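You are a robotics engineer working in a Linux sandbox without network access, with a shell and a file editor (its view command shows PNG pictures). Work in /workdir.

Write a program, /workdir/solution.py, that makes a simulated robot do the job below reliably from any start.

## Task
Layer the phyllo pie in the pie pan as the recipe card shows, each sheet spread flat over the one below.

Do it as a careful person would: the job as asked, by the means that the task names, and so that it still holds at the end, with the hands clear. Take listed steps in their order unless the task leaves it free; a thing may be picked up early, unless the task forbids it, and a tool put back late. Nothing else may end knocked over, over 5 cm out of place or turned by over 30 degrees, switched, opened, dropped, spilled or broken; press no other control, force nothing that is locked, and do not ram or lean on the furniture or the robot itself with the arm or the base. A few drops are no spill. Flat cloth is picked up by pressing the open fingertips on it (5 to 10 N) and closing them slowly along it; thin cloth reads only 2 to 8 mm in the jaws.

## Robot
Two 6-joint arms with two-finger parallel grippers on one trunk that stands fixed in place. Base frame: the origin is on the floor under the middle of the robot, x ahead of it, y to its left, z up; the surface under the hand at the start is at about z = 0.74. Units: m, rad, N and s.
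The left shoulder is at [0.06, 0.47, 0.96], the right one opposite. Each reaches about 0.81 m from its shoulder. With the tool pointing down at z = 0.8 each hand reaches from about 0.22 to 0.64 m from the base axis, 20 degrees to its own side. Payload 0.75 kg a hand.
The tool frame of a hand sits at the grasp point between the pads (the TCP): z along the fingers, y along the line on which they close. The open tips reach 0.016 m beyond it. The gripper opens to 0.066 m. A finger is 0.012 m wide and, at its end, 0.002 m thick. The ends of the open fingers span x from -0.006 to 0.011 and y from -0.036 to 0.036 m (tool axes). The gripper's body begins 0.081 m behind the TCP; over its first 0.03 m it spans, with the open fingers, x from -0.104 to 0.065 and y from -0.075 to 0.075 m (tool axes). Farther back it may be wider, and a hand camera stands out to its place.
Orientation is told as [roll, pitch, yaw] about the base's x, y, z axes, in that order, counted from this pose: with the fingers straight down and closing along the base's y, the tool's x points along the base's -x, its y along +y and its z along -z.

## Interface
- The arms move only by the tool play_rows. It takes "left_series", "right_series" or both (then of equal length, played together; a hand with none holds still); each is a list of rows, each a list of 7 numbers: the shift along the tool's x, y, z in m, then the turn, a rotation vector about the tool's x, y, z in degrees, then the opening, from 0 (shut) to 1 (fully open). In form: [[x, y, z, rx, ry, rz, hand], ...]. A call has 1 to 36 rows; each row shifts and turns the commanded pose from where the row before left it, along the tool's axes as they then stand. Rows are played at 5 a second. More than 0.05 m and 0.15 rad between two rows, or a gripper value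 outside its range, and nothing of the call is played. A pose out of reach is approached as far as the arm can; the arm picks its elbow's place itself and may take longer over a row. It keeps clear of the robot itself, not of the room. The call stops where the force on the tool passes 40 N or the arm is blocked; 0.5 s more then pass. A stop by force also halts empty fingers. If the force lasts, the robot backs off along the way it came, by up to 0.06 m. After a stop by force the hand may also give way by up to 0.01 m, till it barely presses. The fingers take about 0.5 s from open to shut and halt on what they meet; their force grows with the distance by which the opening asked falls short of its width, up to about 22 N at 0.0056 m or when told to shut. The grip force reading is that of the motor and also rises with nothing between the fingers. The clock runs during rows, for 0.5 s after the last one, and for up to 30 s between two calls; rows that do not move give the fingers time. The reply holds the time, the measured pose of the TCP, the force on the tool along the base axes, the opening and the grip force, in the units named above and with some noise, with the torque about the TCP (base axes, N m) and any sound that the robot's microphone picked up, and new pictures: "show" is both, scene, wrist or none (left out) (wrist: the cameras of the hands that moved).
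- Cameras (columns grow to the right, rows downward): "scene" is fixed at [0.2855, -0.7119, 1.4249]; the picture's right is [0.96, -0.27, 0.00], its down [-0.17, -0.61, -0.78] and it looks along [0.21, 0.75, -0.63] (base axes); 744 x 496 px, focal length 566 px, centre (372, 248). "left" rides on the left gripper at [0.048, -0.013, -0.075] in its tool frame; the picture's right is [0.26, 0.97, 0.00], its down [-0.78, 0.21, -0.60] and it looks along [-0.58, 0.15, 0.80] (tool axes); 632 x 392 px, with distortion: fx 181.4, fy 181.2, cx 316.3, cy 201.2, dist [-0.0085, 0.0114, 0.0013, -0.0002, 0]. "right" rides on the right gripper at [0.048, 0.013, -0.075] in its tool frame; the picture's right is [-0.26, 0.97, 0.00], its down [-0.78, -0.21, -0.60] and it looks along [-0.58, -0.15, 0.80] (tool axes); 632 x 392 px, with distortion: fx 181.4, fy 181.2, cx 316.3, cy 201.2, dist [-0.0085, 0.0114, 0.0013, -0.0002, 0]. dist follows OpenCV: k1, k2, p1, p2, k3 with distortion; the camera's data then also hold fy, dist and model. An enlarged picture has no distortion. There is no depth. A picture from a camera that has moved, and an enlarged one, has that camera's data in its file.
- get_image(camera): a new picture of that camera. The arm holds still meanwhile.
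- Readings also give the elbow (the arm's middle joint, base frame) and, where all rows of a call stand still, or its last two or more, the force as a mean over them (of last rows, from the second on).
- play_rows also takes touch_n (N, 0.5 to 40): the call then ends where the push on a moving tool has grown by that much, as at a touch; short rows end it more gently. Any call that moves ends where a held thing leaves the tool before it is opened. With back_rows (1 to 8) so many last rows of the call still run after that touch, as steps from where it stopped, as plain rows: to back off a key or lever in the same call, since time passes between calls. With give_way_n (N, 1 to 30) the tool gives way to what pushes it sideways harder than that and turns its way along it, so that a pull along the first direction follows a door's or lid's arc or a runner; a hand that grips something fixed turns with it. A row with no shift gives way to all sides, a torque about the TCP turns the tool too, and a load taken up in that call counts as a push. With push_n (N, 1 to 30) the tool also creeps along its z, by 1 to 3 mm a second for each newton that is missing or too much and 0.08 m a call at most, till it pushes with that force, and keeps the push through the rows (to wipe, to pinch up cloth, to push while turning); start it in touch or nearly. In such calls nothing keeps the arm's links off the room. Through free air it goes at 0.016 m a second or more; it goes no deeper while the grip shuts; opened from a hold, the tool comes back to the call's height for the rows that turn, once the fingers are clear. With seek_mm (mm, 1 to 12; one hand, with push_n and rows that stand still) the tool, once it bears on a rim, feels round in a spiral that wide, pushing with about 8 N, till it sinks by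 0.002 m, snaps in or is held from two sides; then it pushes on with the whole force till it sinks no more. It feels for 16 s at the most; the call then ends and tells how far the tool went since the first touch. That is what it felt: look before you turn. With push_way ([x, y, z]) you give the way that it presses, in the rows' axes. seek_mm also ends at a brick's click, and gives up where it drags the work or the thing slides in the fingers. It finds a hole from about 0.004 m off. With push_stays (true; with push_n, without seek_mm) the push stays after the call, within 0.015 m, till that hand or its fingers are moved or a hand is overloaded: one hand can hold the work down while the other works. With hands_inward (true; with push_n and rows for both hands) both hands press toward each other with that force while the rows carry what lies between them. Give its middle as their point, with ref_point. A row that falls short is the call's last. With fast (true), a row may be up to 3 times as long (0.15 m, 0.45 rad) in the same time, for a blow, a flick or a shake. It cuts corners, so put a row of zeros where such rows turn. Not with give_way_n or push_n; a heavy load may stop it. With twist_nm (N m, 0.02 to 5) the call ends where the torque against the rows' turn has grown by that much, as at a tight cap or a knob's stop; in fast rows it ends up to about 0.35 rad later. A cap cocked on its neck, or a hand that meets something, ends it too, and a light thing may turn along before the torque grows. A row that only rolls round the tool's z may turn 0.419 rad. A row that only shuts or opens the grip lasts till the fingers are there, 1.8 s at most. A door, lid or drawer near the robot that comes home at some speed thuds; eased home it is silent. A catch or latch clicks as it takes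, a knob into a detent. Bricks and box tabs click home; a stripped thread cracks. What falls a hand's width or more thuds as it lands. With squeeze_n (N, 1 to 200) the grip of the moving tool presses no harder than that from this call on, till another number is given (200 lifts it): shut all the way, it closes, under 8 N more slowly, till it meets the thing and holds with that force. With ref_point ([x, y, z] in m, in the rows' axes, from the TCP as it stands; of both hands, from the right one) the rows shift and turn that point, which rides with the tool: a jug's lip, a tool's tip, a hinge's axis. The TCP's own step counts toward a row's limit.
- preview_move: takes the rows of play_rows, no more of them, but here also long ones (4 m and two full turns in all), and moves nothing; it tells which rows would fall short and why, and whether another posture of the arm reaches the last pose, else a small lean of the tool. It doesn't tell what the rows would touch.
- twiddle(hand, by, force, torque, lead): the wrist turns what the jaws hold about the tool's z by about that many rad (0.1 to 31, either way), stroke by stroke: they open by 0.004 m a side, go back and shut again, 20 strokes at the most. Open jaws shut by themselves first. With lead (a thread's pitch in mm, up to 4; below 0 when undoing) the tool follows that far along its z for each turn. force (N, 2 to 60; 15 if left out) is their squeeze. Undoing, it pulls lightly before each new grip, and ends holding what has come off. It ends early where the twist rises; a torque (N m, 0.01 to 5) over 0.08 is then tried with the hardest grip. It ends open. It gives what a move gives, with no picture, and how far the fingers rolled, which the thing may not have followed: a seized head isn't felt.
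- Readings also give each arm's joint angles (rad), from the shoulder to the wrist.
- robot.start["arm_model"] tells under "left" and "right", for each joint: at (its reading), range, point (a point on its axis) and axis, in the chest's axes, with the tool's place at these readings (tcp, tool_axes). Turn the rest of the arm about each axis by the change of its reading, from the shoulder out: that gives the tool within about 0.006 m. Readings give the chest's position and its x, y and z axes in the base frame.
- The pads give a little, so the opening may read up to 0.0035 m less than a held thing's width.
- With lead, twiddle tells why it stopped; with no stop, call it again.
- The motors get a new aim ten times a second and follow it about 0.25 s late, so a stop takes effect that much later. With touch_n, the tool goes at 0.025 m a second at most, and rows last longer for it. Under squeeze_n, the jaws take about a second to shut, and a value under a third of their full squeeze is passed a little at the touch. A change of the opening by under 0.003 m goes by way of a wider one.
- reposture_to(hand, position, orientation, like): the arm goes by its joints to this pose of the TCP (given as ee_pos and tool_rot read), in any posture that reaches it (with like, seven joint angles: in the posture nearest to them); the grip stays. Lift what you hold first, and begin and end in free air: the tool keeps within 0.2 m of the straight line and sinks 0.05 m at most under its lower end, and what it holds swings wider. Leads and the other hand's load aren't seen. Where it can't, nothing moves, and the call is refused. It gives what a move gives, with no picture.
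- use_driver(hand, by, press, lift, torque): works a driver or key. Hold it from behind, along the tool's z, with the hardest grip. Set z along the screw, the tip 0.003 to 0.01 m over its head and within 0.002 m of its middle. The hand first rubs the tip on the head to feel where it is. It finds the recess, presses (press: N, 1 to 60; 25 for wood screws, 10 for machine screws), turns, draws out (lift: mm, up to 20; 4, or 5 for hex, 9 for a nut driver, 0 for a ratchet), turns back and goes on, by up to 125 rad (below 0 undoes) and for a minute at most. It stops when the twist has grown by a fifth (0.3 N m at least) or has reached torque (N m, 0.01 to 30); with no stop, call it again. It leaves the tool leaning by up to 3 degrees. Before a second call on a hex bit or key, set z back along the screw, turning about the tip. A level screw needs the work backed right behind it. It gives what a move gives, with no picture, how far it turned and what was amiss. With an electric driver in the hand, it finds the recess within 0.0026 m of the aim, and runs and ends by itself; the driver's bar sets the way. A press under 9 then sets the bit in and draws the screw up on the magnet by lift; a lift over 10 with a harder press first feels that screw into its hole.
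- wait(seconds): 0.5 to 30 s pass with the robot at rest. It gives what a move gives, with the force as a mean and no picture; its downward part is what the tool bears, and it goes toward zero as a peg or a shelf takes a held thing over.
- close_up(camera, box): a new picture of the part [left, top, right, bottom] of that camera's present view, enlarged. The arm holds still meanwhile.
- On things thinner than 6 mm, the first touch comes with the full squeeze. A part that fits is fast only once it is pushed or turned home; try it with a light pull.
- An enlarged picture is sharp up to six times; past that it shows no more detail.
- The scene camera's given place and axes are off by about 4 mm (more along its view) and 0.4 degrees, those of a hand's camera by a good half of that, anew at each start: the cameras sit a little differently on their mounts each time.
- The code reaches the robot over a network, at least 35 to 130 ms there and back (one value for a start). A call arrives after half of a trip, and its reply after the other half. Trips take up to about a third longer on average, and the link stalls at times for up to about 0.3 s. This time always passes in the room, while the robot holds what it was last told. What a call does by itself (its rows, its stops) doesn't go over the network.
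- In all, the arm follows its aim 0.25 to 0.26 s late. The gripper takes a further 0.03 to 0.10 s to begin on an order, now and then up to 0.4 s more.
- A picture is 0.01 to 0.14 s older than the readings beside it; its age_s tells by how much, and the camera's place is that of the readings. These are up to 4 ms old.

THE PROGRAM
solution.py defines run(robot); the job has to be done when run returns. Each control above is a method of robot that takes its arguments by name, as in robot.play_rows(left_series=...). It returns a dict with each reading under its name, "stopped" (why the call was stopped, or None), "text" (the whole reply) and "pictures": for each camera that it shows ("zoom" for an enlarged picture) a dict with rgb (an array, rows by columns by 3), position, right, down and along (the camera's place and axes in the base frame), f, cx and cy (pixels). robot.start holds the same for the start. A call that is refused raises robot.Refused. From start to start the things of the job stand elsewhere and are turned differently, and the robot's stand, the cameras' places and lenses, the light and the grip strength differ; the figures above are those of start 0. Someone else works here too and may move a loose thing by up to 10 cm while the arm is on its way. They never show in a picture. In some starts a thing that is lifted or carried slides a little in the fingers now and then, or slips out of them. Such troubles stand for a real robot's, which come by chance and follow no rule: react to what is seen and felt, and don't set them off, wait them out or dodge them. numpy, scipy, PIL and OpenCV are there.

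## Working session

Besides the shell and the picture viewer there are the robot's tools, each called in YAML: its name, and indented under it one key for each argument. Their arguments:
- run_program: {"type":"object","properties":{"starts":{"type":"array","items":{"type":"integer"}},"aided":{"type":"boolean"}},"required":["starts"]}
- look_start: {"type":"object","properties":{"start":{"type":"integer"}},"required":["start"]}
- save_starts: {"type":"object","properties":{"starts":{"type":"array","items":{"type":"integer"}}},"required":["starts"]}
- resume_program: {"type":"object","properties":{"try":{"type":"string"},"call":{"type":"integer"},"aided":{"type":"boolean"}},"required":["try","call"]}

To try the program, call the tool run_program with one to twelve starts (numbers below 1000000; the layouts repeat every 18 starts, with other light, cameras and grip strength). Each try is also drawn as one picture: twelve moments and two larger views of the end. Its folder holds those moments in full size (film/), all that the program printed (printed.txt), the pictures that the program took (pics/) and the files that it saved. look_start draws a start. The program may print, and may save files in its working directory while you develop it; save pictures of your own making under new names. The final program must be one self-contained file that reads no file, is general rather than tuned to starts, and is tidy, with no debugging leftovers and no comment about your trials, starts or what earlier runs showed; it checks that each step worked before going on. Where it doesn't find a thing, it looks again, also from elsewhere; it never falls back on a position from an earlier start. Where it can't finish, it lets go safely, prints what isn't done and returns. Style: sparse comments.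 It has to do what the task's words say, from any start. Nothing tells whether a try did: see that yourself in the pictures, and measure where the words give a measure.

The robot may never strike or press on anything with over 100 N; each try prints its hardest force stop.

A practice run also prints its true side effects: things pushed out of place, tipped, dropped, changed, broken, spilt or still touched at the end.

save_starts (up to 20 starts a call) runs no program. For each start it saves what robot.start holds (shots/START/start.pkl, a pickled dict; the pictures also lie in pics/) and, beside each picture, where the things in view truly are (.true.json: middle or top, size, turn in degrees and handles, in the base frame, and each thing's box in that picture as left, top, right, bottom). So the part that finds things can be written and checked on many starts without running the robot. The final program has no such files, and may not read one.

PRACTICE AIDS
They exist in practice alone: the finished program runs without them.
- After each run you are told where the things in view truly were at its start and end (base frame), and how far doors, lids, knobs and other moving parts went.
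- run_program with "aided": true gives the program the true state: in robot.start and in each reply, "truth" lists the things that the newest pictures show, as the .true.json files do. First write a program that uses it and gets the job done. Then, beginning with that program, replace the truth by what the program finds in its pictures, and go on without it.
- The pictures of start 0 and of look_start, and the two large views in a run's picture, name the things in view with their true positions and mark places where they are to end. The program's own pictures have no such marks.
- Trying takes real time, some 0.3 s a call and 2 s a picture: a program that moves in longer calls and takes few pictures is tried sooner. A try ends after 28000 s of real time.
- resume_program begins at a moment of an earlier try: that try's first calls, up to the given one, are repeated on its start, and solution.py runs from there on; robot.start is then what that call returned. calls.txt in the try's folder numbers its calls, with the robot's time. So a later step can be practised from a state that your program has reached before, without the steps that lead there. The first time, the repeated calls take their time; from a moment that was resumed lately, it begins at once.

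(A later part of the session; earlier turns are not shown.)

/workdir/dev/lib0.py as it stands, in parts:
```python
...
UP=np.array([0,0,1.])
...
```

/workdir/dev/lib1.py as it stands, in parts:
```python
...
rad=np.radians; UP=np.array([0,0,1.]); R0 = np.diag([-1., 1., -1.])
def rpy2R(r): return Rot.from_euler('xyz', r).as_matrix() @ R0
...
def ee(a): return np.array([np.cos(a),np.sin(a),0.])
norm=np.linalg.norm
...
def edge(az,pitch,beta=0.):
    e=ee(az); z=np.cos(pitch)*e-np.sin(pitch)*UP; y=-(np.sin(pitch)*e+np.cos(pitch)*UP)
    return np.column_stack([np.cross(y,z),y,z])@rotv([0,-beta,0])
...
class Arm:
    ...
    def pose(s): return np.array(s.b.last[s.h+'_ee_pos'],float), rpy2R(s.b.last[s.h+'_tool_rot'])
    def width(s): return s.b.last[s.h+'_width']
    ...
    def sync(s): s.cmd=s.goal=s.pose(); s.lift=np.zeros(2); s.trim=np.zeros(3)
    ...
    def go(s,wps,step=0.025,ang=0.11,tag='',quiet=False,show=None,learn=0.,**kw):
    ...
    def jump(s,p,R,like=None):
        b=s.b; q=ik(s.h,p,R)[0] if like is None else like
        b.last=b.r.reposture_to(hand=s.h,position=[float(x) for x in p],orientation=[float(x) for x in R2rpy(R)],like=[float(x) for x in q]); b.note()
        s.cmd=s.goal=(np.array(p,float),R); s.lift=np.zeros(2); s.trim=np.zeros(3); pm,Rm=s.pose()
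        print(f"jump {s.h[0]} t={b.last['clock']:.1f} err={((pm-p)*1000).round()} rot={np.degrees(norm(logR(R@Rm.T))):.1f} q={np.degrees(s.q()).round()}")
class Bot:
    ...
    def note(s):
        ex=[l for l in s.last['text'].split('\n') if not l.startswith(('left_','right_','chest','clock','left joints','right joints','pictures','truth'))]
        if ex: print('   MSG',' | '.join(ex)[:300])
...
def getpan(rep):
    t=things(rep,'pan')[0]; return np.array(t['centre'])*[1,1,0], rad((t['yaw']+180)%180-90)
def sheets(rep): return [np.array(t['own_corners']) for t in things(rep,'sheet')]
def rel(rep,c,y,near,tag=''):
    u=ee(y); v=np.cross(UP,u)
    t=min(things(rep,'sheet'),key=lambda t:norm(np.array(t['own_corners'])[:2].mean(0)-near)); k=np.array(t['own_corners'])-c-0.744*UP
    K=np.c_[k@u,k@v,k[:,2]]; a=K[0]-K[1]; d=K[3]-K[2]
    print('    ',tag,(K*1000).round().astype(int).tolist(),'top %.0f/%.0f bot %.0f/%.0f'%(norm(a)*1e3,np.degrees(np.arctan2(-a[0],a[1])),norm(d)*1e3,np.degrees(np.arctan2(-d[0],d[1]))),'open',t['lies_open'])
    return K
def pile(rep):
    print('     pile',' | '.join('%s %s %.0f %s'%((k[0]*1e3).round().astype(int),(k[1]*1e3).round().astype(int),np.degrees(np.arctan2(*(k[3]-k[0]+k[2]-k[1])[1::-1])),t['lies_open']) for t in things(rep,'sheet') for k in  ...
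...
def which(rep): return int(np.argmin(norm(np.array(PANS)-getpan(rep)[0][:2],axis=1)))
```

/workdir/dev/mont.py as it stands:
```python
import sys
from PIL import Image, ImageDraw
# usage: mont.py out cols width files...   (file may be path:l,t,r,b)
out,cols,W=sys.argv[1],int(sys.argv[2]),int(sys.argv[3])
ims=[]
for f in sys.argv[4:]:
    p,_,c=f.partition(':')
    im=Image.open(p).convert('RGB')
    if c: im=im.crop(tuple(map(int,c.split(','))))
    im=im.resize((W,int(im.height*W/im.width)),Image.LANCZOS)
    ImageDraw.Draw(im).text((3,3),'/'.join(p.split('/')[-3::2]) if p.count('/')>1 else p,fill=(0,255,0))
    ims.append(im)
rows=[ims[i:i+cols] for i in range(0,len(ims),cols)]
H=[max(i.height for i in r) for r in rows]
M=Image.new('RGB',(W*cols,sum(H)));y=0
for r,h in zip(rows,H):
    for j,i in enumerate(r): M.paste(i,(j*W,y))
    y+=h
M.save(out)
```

run_program:
  starts: [8,2,3,11]
  aided: true

```text
start 8: the program ran to its end; ended at 76 s after 38 calls; force stops 0; side effects: none; picture: runs/009_start8/film.png
truly, at the start (base frame, m): half phyllo sheet middle [0.522, -0.358, 0.77], its own corners [[0.407, -0.262, 0.763], [0.397, -0.44, 0.763], [0.639, -0.454, 0.77], [0.649, -0.276, 0.77]], 100% lying open; half phyllo sheet middle [0.524, -0.323, 0.77], its own corners [[0.41, -0.228, 0.762], [0.399, -0.405, 0.763], [0.641, -0.419, 0.771], [0.651, -0.241, 0.77]], 100% lying open; half phyllo sheet middle [0.526, -0.288, 0.77], its own corners [[0.411, -0.193, 0.762], [0.401, -0.37, 0.764], [0.643, -0.384, 0.771], [0.653, -0.206, 0.77]], 100% lying open; butter pat middle [0.358, 0.191, 0.75], turned -44.0 degrees; butter pat middle [0.405, 0.131, 0.753], turned -3.0 degrees; feta slice middle [0.404, 0.354, 0.75], turned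 81.0 degrees; feta slice middle [0.526, 0.308, 0.753], turned -128.0 degrees; pie pan middle [0.506, -0.039, 0.752], turned -92.0 degrees; dough board middle [0.544, -0.324, 0.755], turned -93.0 degrees; filling board middle [0.469, 0.234, 0.744], turned -81.0 degrees
truly, at the end (base frame, m): half phyllo sheet middle [0.522, -0.358, 0.77], its own corners [[0.407, -0.263, 0.762], [0.397, -0.441, 0.763], [0.639, -0.454, 0.77], [0.648, -0.276, 0.77]], 100% lying open; half phyllo sheet middle [0.503, -0.048, 0.747], its own corners [[0.389, 0.048, 0.744], [0.385, -0.124, 0.769], [0.623, -0.14, 0.746], [0.556, -0.035, 0.744]], 97% lying open; half phyllo sheet middle [0.486, -0.05, 0.745], its own corners [[0.369, 0.044, 0.747], [0.363, -0.133, 0.751], [0.605, -0.143, 0.744], [0.55, -0.023, 0.744]], 100% lying open; butter pat middle [0.358, 0.191, 0.75], turned -44.0 degrees; butter pat middle [0.405, 0.131, 0.753], turned -3.0 degrees; feta slice middle [0.404, 0.354, 0.75], turned 81.0 degrees; feta slice middle [0.526, 0.308, 0.753], turned -128.0 degrees; pie pan middle [0.505, -0.039, 0.752], turned -92.0 degrees; filling board middle [0.469, 0.234, 0.744], turned -81.0 degrees; dough board middle [0.544, -0.324, 0.755], turned -93.0 degrees
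3] [ 397 -440  763] -3 1.0 | [ 411 -232  795] [ 400 -408  788] -3 1.0 | [388  50 745] [ 377 -127  745] -12 1.0
 r t=54.4 p=[ 0.536 -0.322  1.033] err=[2. 2. 2.] rot=0.4 F=[-4.8, -2.3, -1.2] w=0.0019 q=[-33.  37. -42.]
     hang [[-47, 64, 283], [60, -52, 299], [64, -88, 63], [1, 78, 55]] top 159/43 bot 178/21 open 0.16
     hang [[-45, 66, 281], [47, -70, 302], [85, -77, 64], [-4, 72, 52]] top 165/34 bot 174/31 open 0.24
     hang [[-45, 66, 281], [49, -68, 302], [82, -77, 63], [-6, 71, 53]] top 165/35 bot 173/31 open 0.23
 r t=61.6 p=[ 0.602 -0.044  1.021] err=[ 0. -1. -1.] rot=0.4 F=[-5.7, -7.8, -1.7] w=0.0019 q=[-52.  59. -25.]
      [[46, 54, 261], [152, -55, 296], [201, -78, 63], [98, 61, 43]] top 155/44 bot 175/36 open 0.26
 r t=62.9 p=[ 0.602 -0.044  1.021] err=[ 0. -1. -1.] rot=0.3 F=[-5.3, -7.6, -1.7] w=0.0019 q=[-52.  59. -25.]
      [[45, 54, 262], [153, -53, 296], [198, -78, 62], [92, 57, 43]] top 155/45 bot 173/38 open 0.25
 r t=64.1 p=[ 0.603 -0.044  0.978] err=[ 1. -2. -9.] rot=1.4 F=[-4.4, -5.8, 0.6] w=0.0019 q=[-55.  56. -19.]
      [[49, 57, 215], [157, -46, 249], [196, -85, 20], [95, 39, 0]] top 152/46 bot 162/39 open 0.24
 r t=65.4 p=[ 0.583 -0.044  0.952] err=[ 1. -2. -5.] rot=0.7 F=[7.4, 9.5, -1.6] w=0.0019 q=[-57.  54. -13.]
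      [[29, 57, 193], [143, -27, 199], [142, -88, 21], [96, 28, 0]] top 142/54 bot 127/22 open 0.27
 r t=66.8 p=[ 0.553 -0.043  0.919] err=[ 1. -3. -4.] rot=0.6 F=[6.1, 7.1, -1.8] w=0.0019 q=[-58.  52.  -6.]
      [[28, 79, 156], [112, -15, 147], [93, -71, 45], [86, 30, 0]] top 126/42 bot 111/4 open 0.34
 r t=68.6 p=[ 0.502 -0.04   0.867] err=[-2. -1. -2.] rot=0.4 F=[4.4, 6.4, -2.7] w=0.0019 q=[-58.  50.   2.]
      [[-19, 71, 96], [48, -6, 117], [120, -80, 36], [90, 21, 0]] top 105/41 bot 111/16 open 0.5
 r t=70.5 p=[ 0.447 -0.04   0.813] err=[ 2. -3. -3.] rot=0.7 F=[0.7, 0.9, 1.8] w=0.0019 q=[-58.  48.  10.]
      [[-75, 75, 41], [4, -41, 68], [146, -92, 32], [93, 6, 0]] top 143/34 bot 116/29 open 0.8
 r t=72.1 p=[ 0.396 -0.038  0.778] err=[ 1. -3. -2.] rot=0.6 F=[0.4, 0.6, 2.1] w=0.0019 q=[-62.  48.  22.]
      [[-122, 73, 1], [-116, -91, 34], [116, -98, 0], [51, 5, 0]] top 167/2 bot 122/33 open 0.93
 r t=73.3 p=[ 0.396 -0.039  0.778] err=[ 1. -3. -2.] rot=0.6 F=[0.4, 1.4, 1.6] w=0.0266 q=[-62.  48.  22.]
 r t=76.3 p=[ 0.371 -0.034  0.931] err=[ 1. -0.  1.] rot=0.1 F=[0.0, 0.8, -2.8] w=0.0266 q=[-50.  60.   5.]
     END [[-120, 83, 0], [-118, -89, 25], [120, -97, 2], [50, 6, 0]] top 174/1 bot 125/35 open 0.97

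start 2: the program ran to its end; ended at 74 s after 38 calls; force stops 0; side effects: none; picture: runs/009_start2/film.png
truly, at the start (base frame, m): half phyllo sheet middle [0.453, -0.386, 0.77], its own corners [[0.371, -0.26, 0.763], [0.309, -0.427, 0.763], [0.535, -0.512, 0.77], [0.598, -0.345, 0.77]], 100% lying open; half phyllo sheet middle [0.465, -0.353, 0.77], its own corners [[0.384, -0.228, 0.762], [0.321, -0.394, 0.763], [0.548, -0.479, 0.771], [0.61, -0.312, 0.77]], 100% lying open; half phyllo sheet middle [0.477, -0.32, 0.77], its own corners [[0.396, -0.195, 0.762], [0.333, -0.361, 0.764], [0.56, -0.446, 0.771], [0.622, -0.28, 0.77]], 100% lying open; butter pat middle [0.304, 0.285, 0.745], turned 121.0 degrees; butter pat middle [0.556, 0.135, 0.753], turned 13.0 degrees; feta slice middle [0.357, 0.146, 0.751], turned -82.0 degrees; feta slice middle [0.428, 0.342, 0.75], turned -125.0 degrees; pie pan middle [0.455, -0.034, 0.752], turned -90.0 degrees; filling board middle [0.489, 0.208, 0.744], turned -97.0 degrees; dough board middle [0.484, -0.36, 0.755], turned -111.0 degrees
truly, at the end (base frame, m): half phyllo sheet middle [0.453, -0.386, 0.77], its own corners [[0.371, -0.261, 0.763], [0.309, -0.427, 0.763], [0.536, -0.512, 0.77], [0.598, -0.345, 0.77]], 100% lying open; half phyllo sheet middle [0.464, -0.056, 0.747], its own corners [[0.334, 0.018, 0.753], [0.353, -0.149, 0.771], [0.594, -0.132, 0.748], [0.575, 0.044, 0.75]], 100% lying open; half phyllo sheet middle [0.447, -0.027, 0.746], its own corners [[0.31, 0.022, 0.767], [0.357, -0.142, 0.758], [0.588, -0.078, 0.744], [0.535, 0.087, 0.768]], 100% lying open; butter pat middle [0.304, 0.285, 0.745], turned 121.0 degrees; butter pat middle [0.556, 0.135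, 0.753], turned 13.0 degrees; feta slice middle [0.357, 0.146, 0.751], turned -82.0 degrees; feta slice middle [0.428, 0.342, 0.75], turned -125.0 degrees; pie pan middle [0.455, -0.034, 0.752], turned -90.0 degrees; filling board middle [0.489, 0.208, 0.744], turned -97.0 degrees; dough board middle [0.484, -0.36, 0.755], turned -111.0 degrees
-20 1.0 | [ 377 -262  800] [ 335 -432  780] -11 1.0 | [315  22 758] [ 367 -142  759] 17 1.0
 r t=52.4 p=[ 0.479 -0.355  1.033] err=[4. 2. 2.] rot=0.6 F=[-4.0, -1.4, -1.4] w=0.0017 q=[-45.  49. -17.]
     hang [[-24, 41, 289], [57, -7, 224], [65, -99, 55], [53, 76, 69]] top 114/59 bot 177/4 open 0.23
     hang [[-25, 41, 289], [57, -9, 225], [59, -98, 53], [51, 79, 70]] top 115/59 bot 177/3 open 0.23
     hang [[-24, 41, 290], [57, -8, 225], [60, -97, 53], [53, 78, 71]] top 115/59 bot 177/2 open 0.23
 r t=60.1 p=[ 0.553 -0.033  1.02 ] err=[ 2.  1. -2.] rot=0.3 F=[-4.4, -6.8, -0.7] w=0.0017 q=[-56.  57. -16.]
      [[74, 38, 274], [164, -9, 222], [169, -99, 49], [168, 77, 67]] top 114/62 bot 177/0 open 0.25
 r t=61.2 p=[ 0.554 -0.033  1.02 ] err=[ 2.  1. -2.] rot=0.4 F=[-5.2, -6.2, -1.3] w=0.0017 q=[-56.  57. -16.]
      [[73, 37, 275], [162, -7, 220], [164, -101, 50], [168, 75, 66]] top 113/64 bot 177/-1 open 0.25
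 r t=62.4 p=[ 0.55  -0.035  0.982] err=[-1. -1. -5.] rot=1.0 F=[-0.1, 0.6, 1.6] w=0.0017 q=[-60.  54. -10.]
      [[70, 35, 237], [159, -10, 182], [160, -105, 11], [162, 71, 26]] top 114/63 bot 177/-1 open 0.24
 r t=63.6 p=[ 0.533 -0.037  0.954] err=[ 1. -3. -4.] rot=0.7 F=[3.2, 7.1, -1.8] w=0.0017 q=[-61.  52.  -4.]
      [[52, 33, 209], [138, -11, 151], [169, -111, -4], [158, 67, 0]] top 113/63 bot 178/4 open 0.32
 r t=64.9 p=[ 0.504 -0.037  0.92 ] err=[ 2. -3. -4.] rot=0.7 F=[6.2, 7.3, -2.5] w=0.0017 q=[-62.  52.   1.]
      [[27, 38, 171], [117, -20, 120], [196, -106, -4], [185, 71, -4]] top 119/57 bot 177/4 open 0.55
 r t=66.5 p=[ 0.456 -0.035  0.866] err=[ 3. -1. -3.] rot=0.6 F=[-0.2, -0.1, 1.4] w=0.0017 q=[-61.  50.   8.]
      [[-7, 52, 124], [-30, -100, 79], [194, -108, -4], [203, 67, 18]] top 160/-9 bot 177/-3 open 0.86
 r t=68.3 p=[ 0.396 -0.036  0.813] err=[ 3. -2. -2.] rot=0.6 F=[0.7, 0.9, 1.8] w=0.0017 q=[-60.  48.  17.]
      [[-59, 50, 80], [-67, -110, 27], [171, -102, 15], [157, 75, 25]] top 169/-3 bot 178/5 open 0.93
 r t=69.9 p=[ 0.346 -0.036  0.778] err=[ 2. -2. -3.] rot=0.4 F=[0.4, 0.0, 2.0] w=0.0017 q=[-63.  48.  28.]
      [[-112, 50, 41], [-102, -115, 27], [139, -98, 4], [120, 78, 5]] top 166/3 bot 177/6 open 1.0
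 r t=71.4 p=[ 0.346 -0.037  0.776] err=[ 2. -3. -5.] rot=0.5 F=[0.0, 1.8, 1.8] w=0.0258 q=[-64.  48.  28.]
 r t=74.4 p=[ 0.32  -0.033  0.93 ] err=[ 2.  1. -0.] rot=0.3 F=[0.2, 0.5, -3.7] w=0.0258 q=[-51.  61.  10.]
     END [[-121, 52, 9], [-102, -115, 27], [139, -98, 4], [120, 78, 6]] top 169/6 bot 177/6 open 1.0

start 3: the program ran to its end; ended at 67 s after 38 calls; force stops 0; side effects: none; picture: runs/009_start3/film.png
truly, at the start (base frame, m): half phyllo sheet middle [0.517, -0.382, 0.77], its own corners [[0.376, -0.333, 0.763], [0.429, -0.503, 0.763], [0.66, -0.431, 0.77], [0.607, -0.261, 0.77]], 100% lying open; half phyllo sheet middle [0.507, -0.349, 0.77], its own corners [[0.366, -0.299, 0.762], [0.418, -0.469, 0.763], [0.649, -0.398, 0.771], [0.597, -0.228, 0.77]], 100% lying open; half phyllo sheet middle [0.497, -0.315, 0.77], its own corners [[0.356, -0.266, 0.762], [0.408, -0.436, 0.764], [0.639, -0.364, 0.771], [0.586, -0.194, 0.77]], 100% lying open; butter pat middle [0.624, 0.325, 0.753], turned 116.0 degrees; butter pat middle [0.519, 0.259, 0.753], turned 132.0 degrees; feta slice middle [0.625, 0.245, 0.753], turned 126.0 degrees; feta slice middle [0.362, 0.304, 0.745], turned -155.0 degrees; pie pan middle [0.516, -0.031, 0.752], turned -88.0 degrees; dough board middle [0.526, -0.343, 0.755], turned -73.0 degrees
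truly, at the end (base frame, m): half phyllo sheet middle [0.519, -0.382, 0.77], its own corners [[0.378, -0.332, 0.764], [0.429, -0.502, 0.765], [0.661, -0.433, 0.77], [0.61, -0.262, 0.77]], 100% lying open; half phyllo sheet middle [0.547, -0.044, 0.761], its own corners [[0.63, 0.007, 0.752], [0.518, -0.112, 0.748], [0.525, -0.156, 0.77], [0.66, -0.044, 0.765]], 57% lying open; half phyllo sheet middle [0.585, -0.016, 0.749], its own corners [[0.643, 0.08, 0.744], [0.66, -0.092, 0.762], [0.635, -0.1, 0.744], [0.617, 0.076, 0.744]], 57% lying open; butter pat middle [0.624, 0.325, 0.753], turned 116.0 degrees; butter pat middle [0.519, 0.259, 0.753], turned 132.0 degrees; feta slice middle [0.625, 0.245, 0.753], turned 126.0 degrees; feta slice middle [0.362, 0.304, 0.745], turned -155.0 degrees; pie pan middle [0.516, -0.031, 0.752], turned -88.0 degrees; recipe card middle [0.834, -0.078, 0.873], turned -97.0 degrees
 -181, 26]] top 92/38 bot 178/12 open 0.37
   MSG right hand out of reach, approached as far as the arm can: row 9 (row 9: joint 6 at its end (1 is at the shoulder); short by 0.017 m and 0.017 rad)
 r t=54.8 p=[ 0.543 -0.211  0.97 ] err=[ -72. -175.  -15.] rot=8.7 F=[-4.0, -1.9, 1.5] w=0.0012 q=[ 98.  19. 176.]
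   resync None
      [[69, -172, 229], [99, -189, 175], [38, -300, 27], [114, -139, 23]] top 64/61 bot 179/-25 open 0.29
   MSG right hand out of reach, approached as far as the arm can: row 10 (row 10: joint 6 at its end (1 is at the shoulder); short by 0.008 m and 0.017 rad)
 r t=57.5 p=[ 0.584 -0.082  0.969] err=[-11. -45.  12.] rot=2.7 F=[-3.1, -4.4, 2.6] w=0.0012 q=[111.   2. 175.]
   resync None
      [[90, -66, 219], [130, -64, 162], [40, -181, 31], [151, -54, 24]] top 70/94 bot 169/-41 open 0.28
 r t=59.0 p=[ 0.57  -0.033  0.934] err=[ 5.  5. 12.] rot=1.3 F=[-2.0, -3.2, 2.0] w=0.0012 q=[115.  -5. 176.]
      [[77, -17, 185], [121, -16, 128], [16, -145, 19], [156, -49, 28]] top 71/91 bot 170/-56 open 0.36
   MSG right hand out of reach, approached as far as the arm can: row 2 (row 2: joint 6 at its end (1 is at the shoulder); short by 0.018 m and 0.017 rad)
 r t=60.1 p=[ 0.561 -0.036  0.922] err=[45.  3. 54.] rot=4.3 F=[2.9, 3.9, -4.6] w=0.0012 q=[117.  -5. 175.]
   resync None
      [[96, -3, 180], [103, -17, 111], [12, -135, 35], [155, -46, 30]] top 71/30 bot 168/-58 open 0.36
   MSG right hand out of reach, approached as far as the arm can: row 2 (row 2: joint 6 at its end (1 is at the shoulder); short by 0.016 m and 0.0 rad)
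 r t=61.1 p=[ 0.554 -0.035  0.936] err=[ 97.   6. 123.] rot=9.3 F=[3.2, 4.1, -4.0] w=0.0012 q=[120.  -5. 173.]
   resync None
      [[82, -8, 197], [107, -17, 133], [23, -133, 26], [160, -33, 32]] top 70/71 bot 170/-54 open 0.36
   MSG right hand out of reach, approached as far as the arm can: row 2 (row 2: joint 6 at its end (1 is at the shoulder); short by 0.017 m and 0.0 rad)
 r t=62.1 p=[ 0.547 -0.036  0.952] err=[140.   7. 173.] rot=9.9 F=[3.5, 3.9, -3.1] w=0.0012 q=[119.  -5. 175.]
   resync None
      [[74, -10, 212], [104, -18, 150], [26, -129, 20], [159, -24, 31]] top 70/75 bot 171/-52 open 0.34
 r t=63.7 p=[ 0.546 -0.035  0.951] err=[-1.  1. -0.] rot=0.3 F=[1.6, 1.9, -3.0] w=0.0268 q=[120.  -5. 173.]
 r t=66.7 p=[ 0.517 -0.04   1.129] err=[-5. -3. 28.] rot=2.9 F=[0.2, 1.3, -2.6] w=0.0268 q=[167. -25. 126.]
     END [[115, 34, 8], [-1, -81, 4], [5, -125, 26], [143, -18, 21]] top 163/-45 bot 175/-52 open 0.57

start 11: the program ran to its end; ended at 65 s after 38 calls; force stops 0; side effects: none; picture: runs/009_start11/film.png
truly, at the start (base frame, m): half phyllo sheet middle [0.527, -0.33, 0.77], its own corners [[0.388, -0.275, 0.763], [0.433, -0.447, 0.763], [0.667, -0.385, 0.77], [0.622, -0.213, 0.77]], 100% lying open; half phyllo sheet middle [0.518, -0.297, 0.77], its own corners [[0.379, -0.241, 0.762], [0.424, -0.413, 0.763], [0.658, -0.352, 0.771], [0.613, -0.179, 0.77]], 100% lying open; half phyllo sheet middle [0.509, -0.263, 0.77], its own corners [[0.37, -0.207, 0.762], [0.415, -0.379, 0.764], [0.649, -0.318, 0.771], [0.604, -0.146, 0.77]], 100% lying open; butter pat middle [0.554, 0.422, 0.745], turned 11.0 degrees; butter pat middle [0.571, 0.327, 0.753], turned 43.0 degrees; feta slice middle [0.344, 0.305, 0.745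], turned -21.0 degrees; feta slice middle [0.44, 0.23, 0.753], turned 20.0 degrees; pie pan middle [0.472, 0.032, 0.752], turned -88.0 degrees; filling board middle [0.5, 0.27, 0.744], turned -90.0 degrees; dough board middle [0.538, -0.291, 0.755], turned -75.0 degrees
truly, at the end (base frame, m): half phyllo sheet middle [0.527, -0.33, 0.77], its own corners [[0.388, -0.275, 0.762], [0.434, -0.447, 0.762], [0.667, -0.385, 0.77], [0.621, -0.213, 0.77]], 100% lying open; half phyllo sheet middle [0.494, 0.051, 0.756], its own corners [[0.471, 0.141, 0.762], [0.532, -0.019, 0.759], [0.601, -0.02, 0.744], [0.564, 0.147, 0.766]], 68% lying open; half phyllo sheet middle [0.507, 0.031, 0.75], its own corners [[0.395, 0.135, 0.744], [0.572, 0.125, 0.744], [0.56, -0.112, 0.768], [0.592, 0.036, 0.744]], 65% lying open; butter pat middle [0.554, 0.422, 0.745], turned 11.0 degrees; butter pat middle [0.571, 0.327, 0.753], turned 43.0 degrees; feta slice middle [0.344, 0.305, 0.745], turned -21.0 degrees; feta slice middle [0.44, 0.23, 0.753], turned 20.0 degrees; pie pan middle [0.472, 0.032, 0.752], turned -88.0 degrees

      [[74, -199, 235], [98, -309, 200], [74, -332, 27], [131, -164, 26]] top 118/12 bot 177/-19 open 0.31
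   MSG right hand out of reach, approached as far as the arm can: row 9 (row 9: joint 6 at its end (1 is at the shoulder); short by 0.008 m and 0.0 rad)
 r t=53.5 p=[ 0.544 -0.075  0.985] err=[ -26. -102.   -1.] rot=4.3 F=[-2.2, -3.3, 3.2] w=0.0011 q=[109.   0. 177.]
   resync None
      [[108, -59, 256], [133, -193, 226], [139, -168, 26], [128, -5, 21]] top 140/11 bot 163/4 open 0.18
 r t=55.7 p=[0.554 0.03  0.967] err=[ 4.  3. 11.] rot=1.5 F=[-2.0, -5.7, 0.6] w=0.0011 q=[126. -14. 166.]
      [[123, 48, 240], [145, -91, 207], [147, -66, 22], [135, 105, 5]] top 144/9 bot 173/4 open 0.19
   MSG right hand out of reach, approached as far as the arm can: row 4 (row 4: joint 6 at its end (1 is at the shoulder); short by 0.012 m and 0.0 rad)
 r t=57.1 p=[0.533 0.028 0.939] err=[12.  2. 17.] rot=1.1 F=[3.3, 6.6, -3.8] w=0.0011 q=[119. -13. 175.]
      [[97, 52, 210], [119, -95, 179], [142, -71, 17], [130, 106, 0]] top 152/8 bot 178/4 open 0.29
   MSG right hand out of reach, approached as far as the arm can: row 2 (row 2: joint 6 at its end (1 is at the shoulder); short by 0.018 m and 0.017 rad)
 r t=58.1 p=[0.525 0.028 0.929] err=[53.  4. 61.] rot=4.6 F=[2.9, 5.1, -3.4] w=0.0011 q=[122. -13. 173.]
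   resync None
      [[90, 52, 199], [114, -92, 166], [143, -70, 18], [127, 106, 0]] top 150/9 bot 177/5 open 0.34
   MSG right hand out of reach, approached as far as the arm can: row 2 (row 2: joint 6 at its end (1 is at the shoulder); short by 0.018 m and 0.017 rad)
 r t=59.0 p=[0.516 0.03  0.947] err=[103.   8. 133.] rot=9.7 F=[4.6, 5.9, -2.1] w=0.0011 q=[121. -13. 175.]
   resync None
      [[77, 56, 221], [99, -94, 184], [139, -68, 0], [134, 108, 7]] top 156/8 bot 176/2 open 0.33
   MSG right hand out of reach, approached as far as the arm can: row 2 (row 2: joint 6 at its end (1 is at the shoulder); short by 0.017 m and 0.0 rad)
 r t=60.0 p=[0.51  0.03  0.962] err=[148.   9. 184.] rot=10.1 F=[4.2, 5.2, -3.4] w=0.0011 q=[122. -13. 175.]
   resync None
      [[70, 57, 237], [91, -96, 199], [125, -56, 0], [120, 110, 19]] top 159/8 bot 167/2 open 0.27
 r t=62.0 p=[0.51  0.03  0.962] err=[-0.  0. -1.] rot=0.3 F=[0.5, -0.4, -0.6] w=0.0264 q=[122. -13. 175.]
 r t=65.1 p=[0.483 0.024 1.14 ] err=[-3. -4. 28.] rot=2.8 F=[0.5, 0.8, -2.2] w=0.0264 q=[156. -32. 140.]
     END [[3, 109, 18], [58, -53, 15], [127, -56, 0], [96, 112, 22]] top 171/19 bot 172/10 open 0.68
```

```bash
cd /workdir; ls runs/009_start2/pics | grep png | tr '\n' ' '; grep -E "hang|END|pile" runs/009_start8/printed.txt runs/009_start2/printed.txt runs/009_start3/printed.txt runs/009_start11/printed.txt | cut -d: -f2- | awk 'NR%1==0' | cut -c1-170 | grep -v pile; P=runs/009_start2/pics; Q=runs/009_start8/pics; python dev/mont.py pics/a.png 3 600 $(ls $P/*scene.png | tail -n +3) $(ls $Q/*scene.png | tail -n +3)
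```

```text
000_left.png 000_right.png 000_scene.png 002_scene.png 008_right.png 015_scene.png 018_scene.png 024_right.png 024_scene.png 030_right.png 037_scene.png 040_scene.png 046_right.png 046_scene.png      hang [[-37, 72, 278], [-38, -72, 257], [57, -86, 60], [-3, 76, 56]] top 145/-0 bot 173/21 open 0.27
     hang [[-34, 75, 278], [-55, -3, 239], [46, -67, 53], [-6, 46, 47]] top 89/-15 bot 125/25 open 0.27
     hang [[-34, 75, 278], [-54, -1, 240], [48, -69, 54], [-9, 39, 46]] top 87/-15 bot 122/28 open 0.27
     END [[-121, 85, 1], [-126, -92, 1], [117, -99, 0], [68, 17, 0]] top 177/-2 bot 126/22 open 1.0
     hang [[-47, 64, 283], [60, -52, 299], [64, -88, 63], [1, 78, 55]] top 159/43 bot 178/21 open 0.16
     hang [[-45, 66, 281], [47, -70, 302], [85, -77, 64], [-4, 72, 52]] top 165/34 bot 174/31 open 0.24
     hang [[-45, 66, 281], [49, -68, 302], [82, -77, 63], [-6, 71, 53]] top 165/35 bot 173/31 open 0.23
     END [[-120, 83, 0], [-118, -89, 25], [120, -97, 2], [50, 6, 0]] top 174/1 bot 125/35 open 0.97
     hang [[-30, 49, 289], [-31, -90, 248], [38, -71, 41], [2, 45, 53]] top 144/-1 bot 122/17 open 0.26
     hang [[-34, 48, 279], [-54, -27, 244], [51, -59, 40], [8, 52, 50]] top 85/-16 bot 119/21 open 0.28
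     hang [[-34, 50, 277], [-55, 0, 236], [66, -38, 40], [36, 61, 52]] top 68/-23 bot 105/17 open 0.3
     END [[-140, 56, 14], [-88, -108, 15], [140, -41, 11], [87, 124, 24]] top 172/18 bot 174/18 open 1.0
     hang [[-24, 41, 289], [57, -7, 224], [65, -99, 55], [53, 76, 69]] top 114/59 bot 177/4 open 0.23
     hang [[-25, 41, 289], [57, -9, 225], [59, -98, 53], [51, 79, 70]] top 115/59 bot 177/3 open 0.23
     hang [[-24, 41, 290], [57, -8, 225], [60, -97, 53], [53, 78, 71]] top 115/59 bot 177/2 open 0.23
     END [[-121, 52, 9], [-102, -115, 27], [139, -98, 4], [120, 78, 6]] top 169/6 bot 177/6 open 1.0
     hang [[4, 25, 199], [0, -129, 132], [177, -79, 27], [160, 98, 30]] top 168/-1 bot 178/5 open 0.67
     hang [[4, 24, 199], [7, -131, 134], [176, -78, 27], [157, 99, 29]] top 168/1 bot 178/6 open 0.66
     hang [[5, 24, 200], [-13, -124, 128], [176, -77, 27], [155, 99, 28]] top 165/-7 bot 177/7 open 0.68
     END [[133, 111, 21], [160, -61, 19], [131, -70, 0], [112, 106, 0]] top 174/9 bot 177/6 open 0.57
     hang [[23, 68, 189], [70, -82, 166], [173, -56, 27], [136, 118, 26]] top 159/17 bot 178/12 open 0.6
     hang [[22, 68, 190], [70, -82, 167], [172, -56, 27], [136, 119, 26]] top 159/17 bot 179/12 open 0.6
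     hang [[22, 68, 190], [69, -82, 168], [172, -56, 27], [135, 119, 26]] top 159/17 bot 178/12 open 0.59
     END [[115, 34, 8], [-1, -81, 4], [5, -125, 26], [143, -18, 21]] top 163/-45 bot 175/-52 open 0.57
     hang [[11, 43, 192], [41, -112, 137], [185, -41, 27], [135, 130, 25]] top 168/11 bot 178/16 open 0.66
     hang [[9, 45, 191], [21, -112, 131], [183, -33, 27], [126, 134, 24]] top 169/4 bot 178/19 open 0.66
     hang [[7, 47, 191], [23, -112, 132], [183, -31, 27], [121, 136, 24]] top 170/6 bot 178/20 open 0.66
     END [[-66, 112, 20], [104, 90, 0], [83, -146, 20], [120, 0, 0]] top 173/83 bot 152/-14 open 0.65
     hang [[11, 70, 183], [31, -100, 152], [167, -67, 27], [147, 111, 26]] top 174/7 bot 179/7 open 0.64
     hang [[11, 70, 184], [30, -101, 153], [166, -65, 27], [145, 112, 26]] top 175/6 bot 178/7 open 0.64
     hang [[11, 70, 184], [31, -100, 153], [166, -65, 27], [145, 112, 26]] top 174/7 bot 178/7 open 0.63
     END [[3, 109, 18], [58, -53, 15], [127, -56, 0], [96, 112, 22]] top 171/19 bot 172/10 open 0.68
```

View /workdir/pics/a.png

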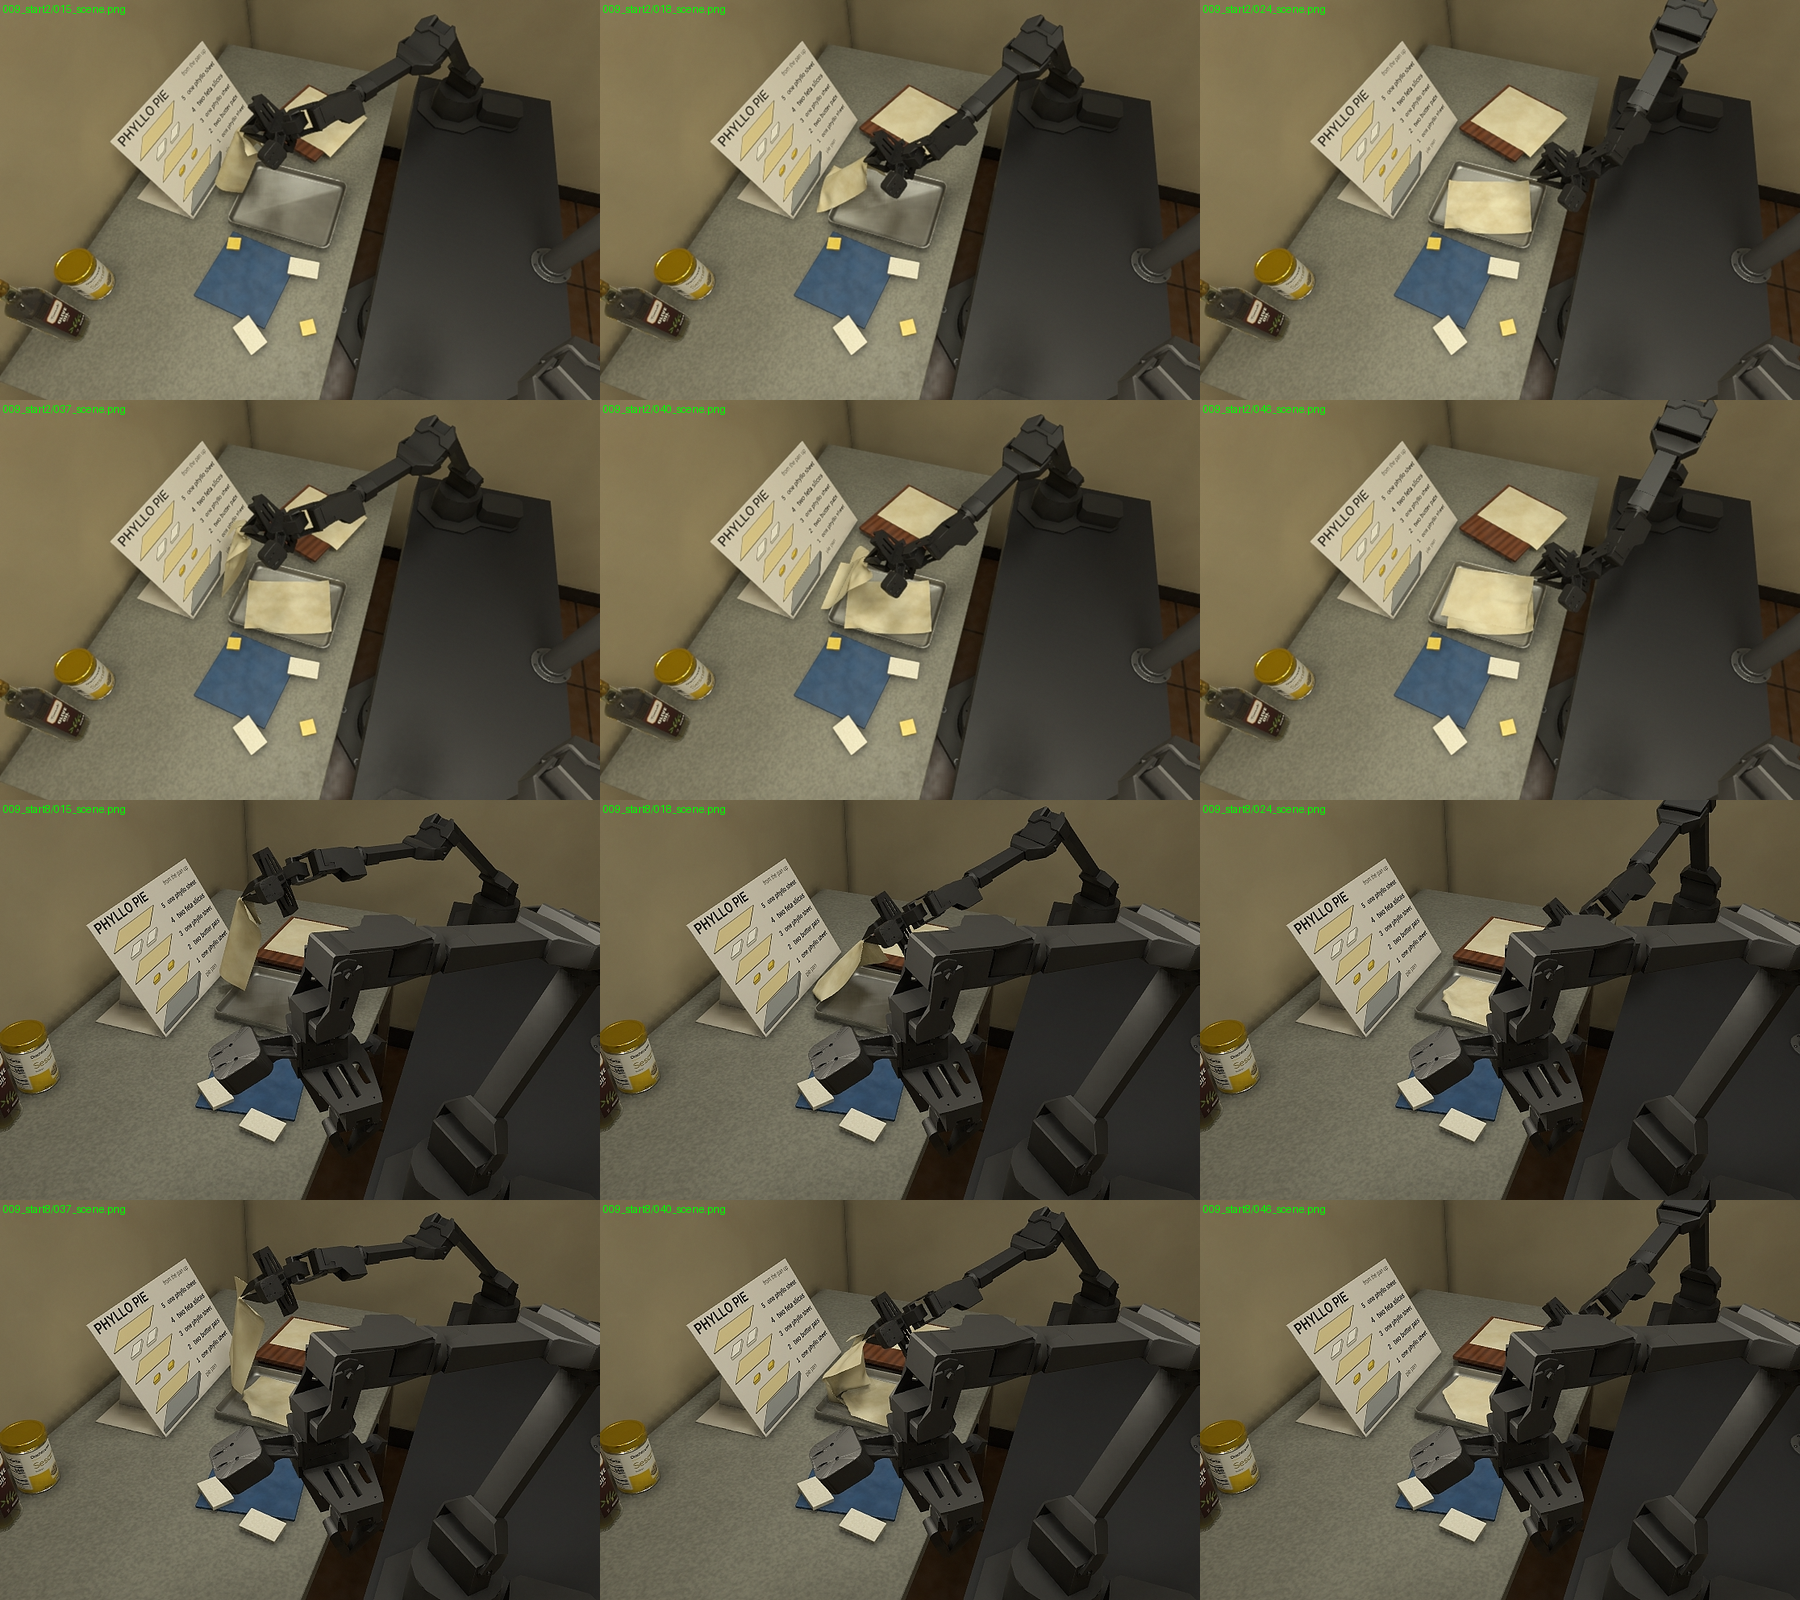

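```bash
cd /workdir; for s in 8 2 3 11; do echo == $s; grep -E "pile" runs/009_start$s/printed.txt | cut -c1-170; done; P=runs/009_start2/pics; Q=runs/009_start8/pics; python dev/mont.py pics/a.png 2 632 $P/008_right.png $P/030_right.png $Q/008_right.png $Q/030_right.png $P/024_right.png $Q/024_right.png
```

```text
== 8
     pile [ 406 -262  766] [ 397 -440  764] -3 1.0 | [ 408 -227  768] [ 399 -405  765] -3 1.0 | [ 418 -197  797] [ 400 -370  769] -3 1.0
     pile [ 407 -262  763] [ 397 -440  763] -3 1.0 | [ 409 -228  763] [ 400 -406  764] -3 1.0 | [ 416 -197  796] [ 401 -373  788] -3 1.0
     pile [ 407 -262  766] [ 397 -440  766] -3 1.0 | [ 415 -231  795] [ 399 -405  770] -3 1.0 | [388  50 745] [ 377 -127  745] -12 1.0
     pile [ 407 -263  763] [ 397 -440  763] -3 1.0 | [ 411 -232  795] [ 400 -408  788] -3 1.0 | [388  50 745] [ 377 -127  745] -12 1.0
== 2
     pile [ 371 -260  765] [ 309 -427  763] -21 1.0 | [ 383 -227  764] [ 321 -394  764] -21 1.0 | [ 403 -204  805] [ 332 -361  771] -20 1.0
     pile [ 372 -260  764] [ 309 -427  764] -21 1.0 | [ 384 -228  763] [ 322 -395  765] -20 1.0 | [ 396 -217  802] [ 345 -385  779] -15 1.0
     pile [ 371 -260  765] [ 308 -427  765] -21 1.0 | [ 391 -237  805] [ 320 -393  771] -20 1.0 | [315  22 758] [ 367 -142  759] 17 1.0
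     pile [ 371 -261  763] [ 309 -427  764] -20 1.0 | [ 377 -262  800] [ 335 -432  780] -11 1.0 | [315  22 758] [ 367 -142  759] 17 1.0
== 3
     pile [ 377 -332  762] [ 429 -502  763] 17 1.0 | [ 367 -299  761] [ 418 -469  763] 17 1.0 | [ 369 -264  805] [ 408 -427  765] 15 1.0
     pile [ 377 -332  762] [ 429 -502  763] 17 1.0 | [ 367 -299  760] [ 419 -469  763] 17 1.0 | [ 370 -332  794] [ 473 -473  791] 36 1.0
     pile [ 377 -331  766] [ 428 -502  765] 16 1.0 | [ 393 -299  814] [ 418 -467  773] 17 1.0 | [645  85 765] [678 -86 763] -162 0.57
     pile [ 378 -332  764] [ 429 -502  765] 17 1.0 | [ 383 -319  793] [ 460 -473  800] 25 1.0 | [645  85 765] [678 -86 763] -162 0.57
== 11
     pile [ 388 -275  763] [ 433 -447  764] 15 1.0 | [ 380 -241  762] [ 424 -413  764] 15 1.0 | [ 384 -206  803] [ 414 -372  767] 14 1.0
     pile [ 388 -275  762] [ 433 -447  763] 15 1.0 | [ 379 -241  763] [ 424 -413  763] 15 1.0 | [ 385 -247  800] [ 457 -405  779] 26 1.0
     pile [ 388 -275  764] [ 433 -447  764] 15 1.0 | [ 403 -242  811] [ 423 -411  773] 15 1.0 | [402 142 764] [573 126 744] -63 0.65
     pile [ 388 -275  762] [ 433 -447  763] 15 1.0 | [ 394 -261  795] [ 455 -424  791] 20 1.0 | [402 142 764] [573 126 744] -63 0.65
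```

View /workdir/pics/a.png

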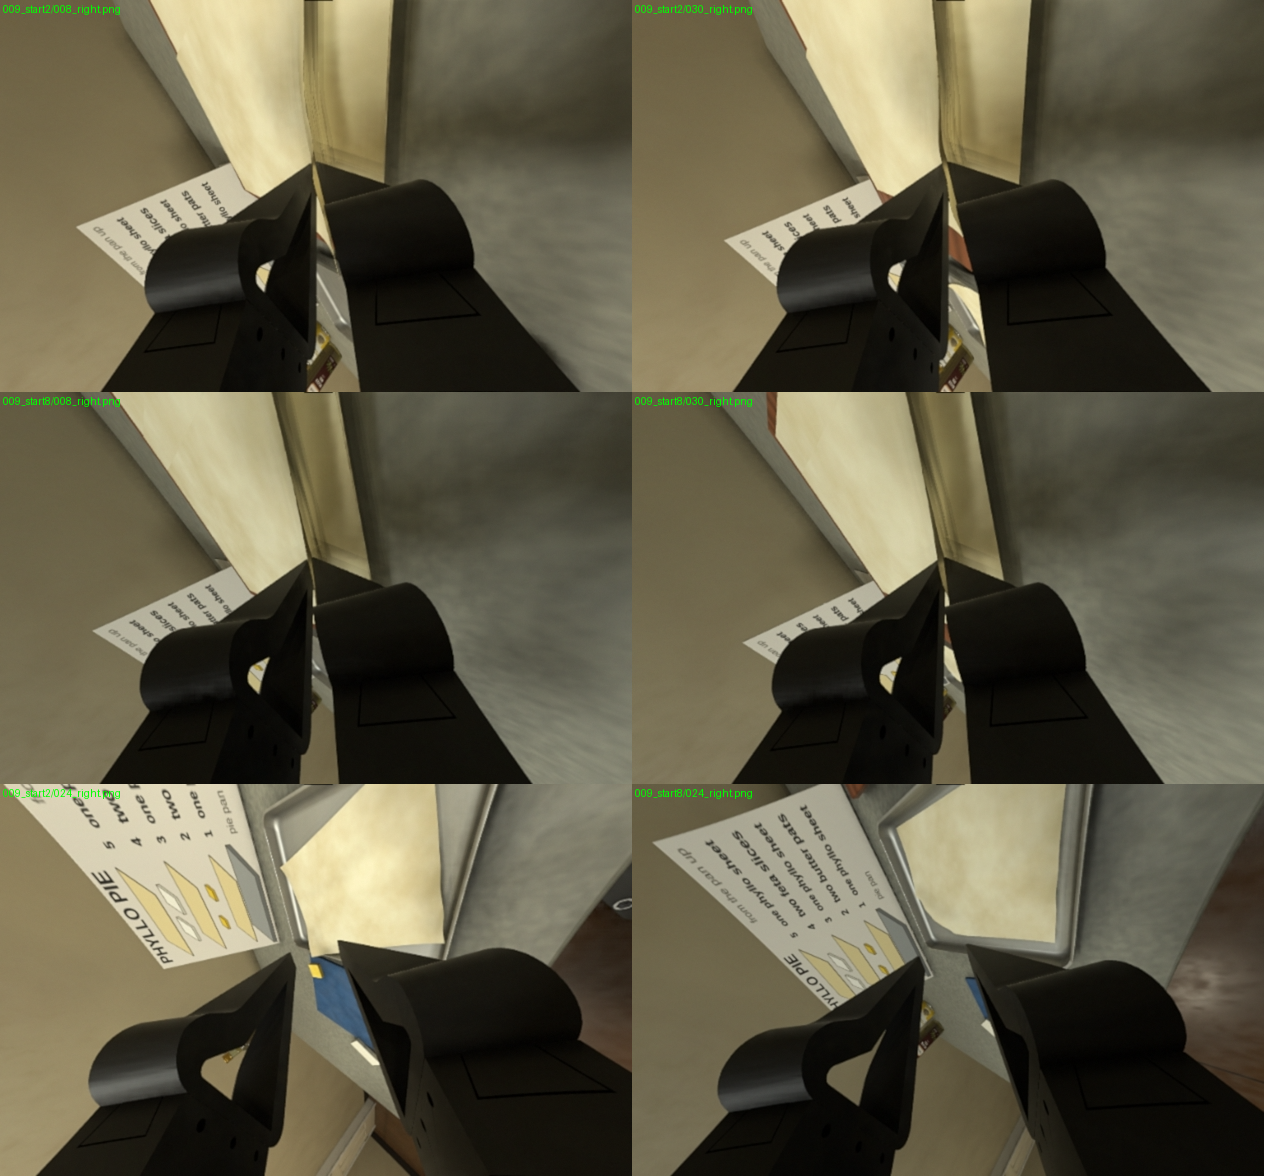

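```bash
cd /workdir; cat >> dev/lib1.py <<'E'
import builtins
_f=open('log.txt','w') if __name__!='lib1' else None
def print(*a): builtins.print(*a,file=_f,flush=True) if _f else builtins.print(*a)
E
cat > dev/e8.py <<'E'
def run(robot):
    b=Bot(robot); A=b.R; n=which(robot.start); pc,py=getpan(robot.start)
    w,F,c={8:(0.04,8,-0.089),2:(0.03,10,-0.089),5:(0.05,10,-0.089),11:(0.04,8,-0.018)}[n]
    b.L.jump([0.2,0.62,1.1],rpy2R([0,0,rad(40)]))
    b.last={**b.last,**robot.get_image(camera='scene')}
    K0=sorted(sheets(robot.start),key=lambda k:-k[0][1])
    for i in range(2):
        k=min(sheets(b.last),key=lambda k:norm(k[3]-K0[0][3])); d=k[3]-k[0]; y=np.arctan2(d[1],d[0]); K=k[0]*[1,1,0]; u=ee(y); v=np.cross(UP,u)
        R=edge(y,rad(90)); T=K+(0.034+w/2)*u+c*v
        if i==0: A.jump(T+0.88*UP,R)
        A.go([(T+0.83*UP,R,w/0.066),(T+0.80*UP,R)],step=0.02,learn=0.7)
        A.go([(T+0.77*UP,R)],step=0.004,touch_n=4,tag='touch')
        b.last=robot.play_rows(right_series=[[0,0,0,0,0,0,w/0.066]]*5,push_n=F,show='wrist'); b.note(); print('pushed',A.pose()[0],b.last['right_ft_force'])
        b.last=robot.play_rows(right_series=[[0,0,0,0,0,0,float(w/0.066*(1-j/12))] for j in range(1,13)]+[[0,0,0,0,0,0,0]]*2,push_n=F,show='wrist'); b.note(); print('closed',A.pose()[0],b.last['right_ft_force'],A.width()); pile(b.last)
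        A.sync(); A.open=0
        A.go([(T+0.85*UP,R)],step=0.015,show='both'); pile(b.last)
        if A.width()>0.0008:
            A.go([(T+0.07*u+0.93*UP,R),(T+0.14*u+1.02*UP,R)],step=0.02,show='both'); pile(b.last); rel(b.last,A.pose()[0]*[1,1,0],y,A.pose()[0],'hang')
            R=edge(y,rad(45))
            A.go([(T+0.14*u+1.02*UP,R)],step=0.02,show='both'); rel(b.last,A.pose()[0]*[1,1,0],y,A.pose()[0],'hang')
            break
E
cat dev/lib1.py dev/e8.py > solution.py
```

```text
(no output)
```

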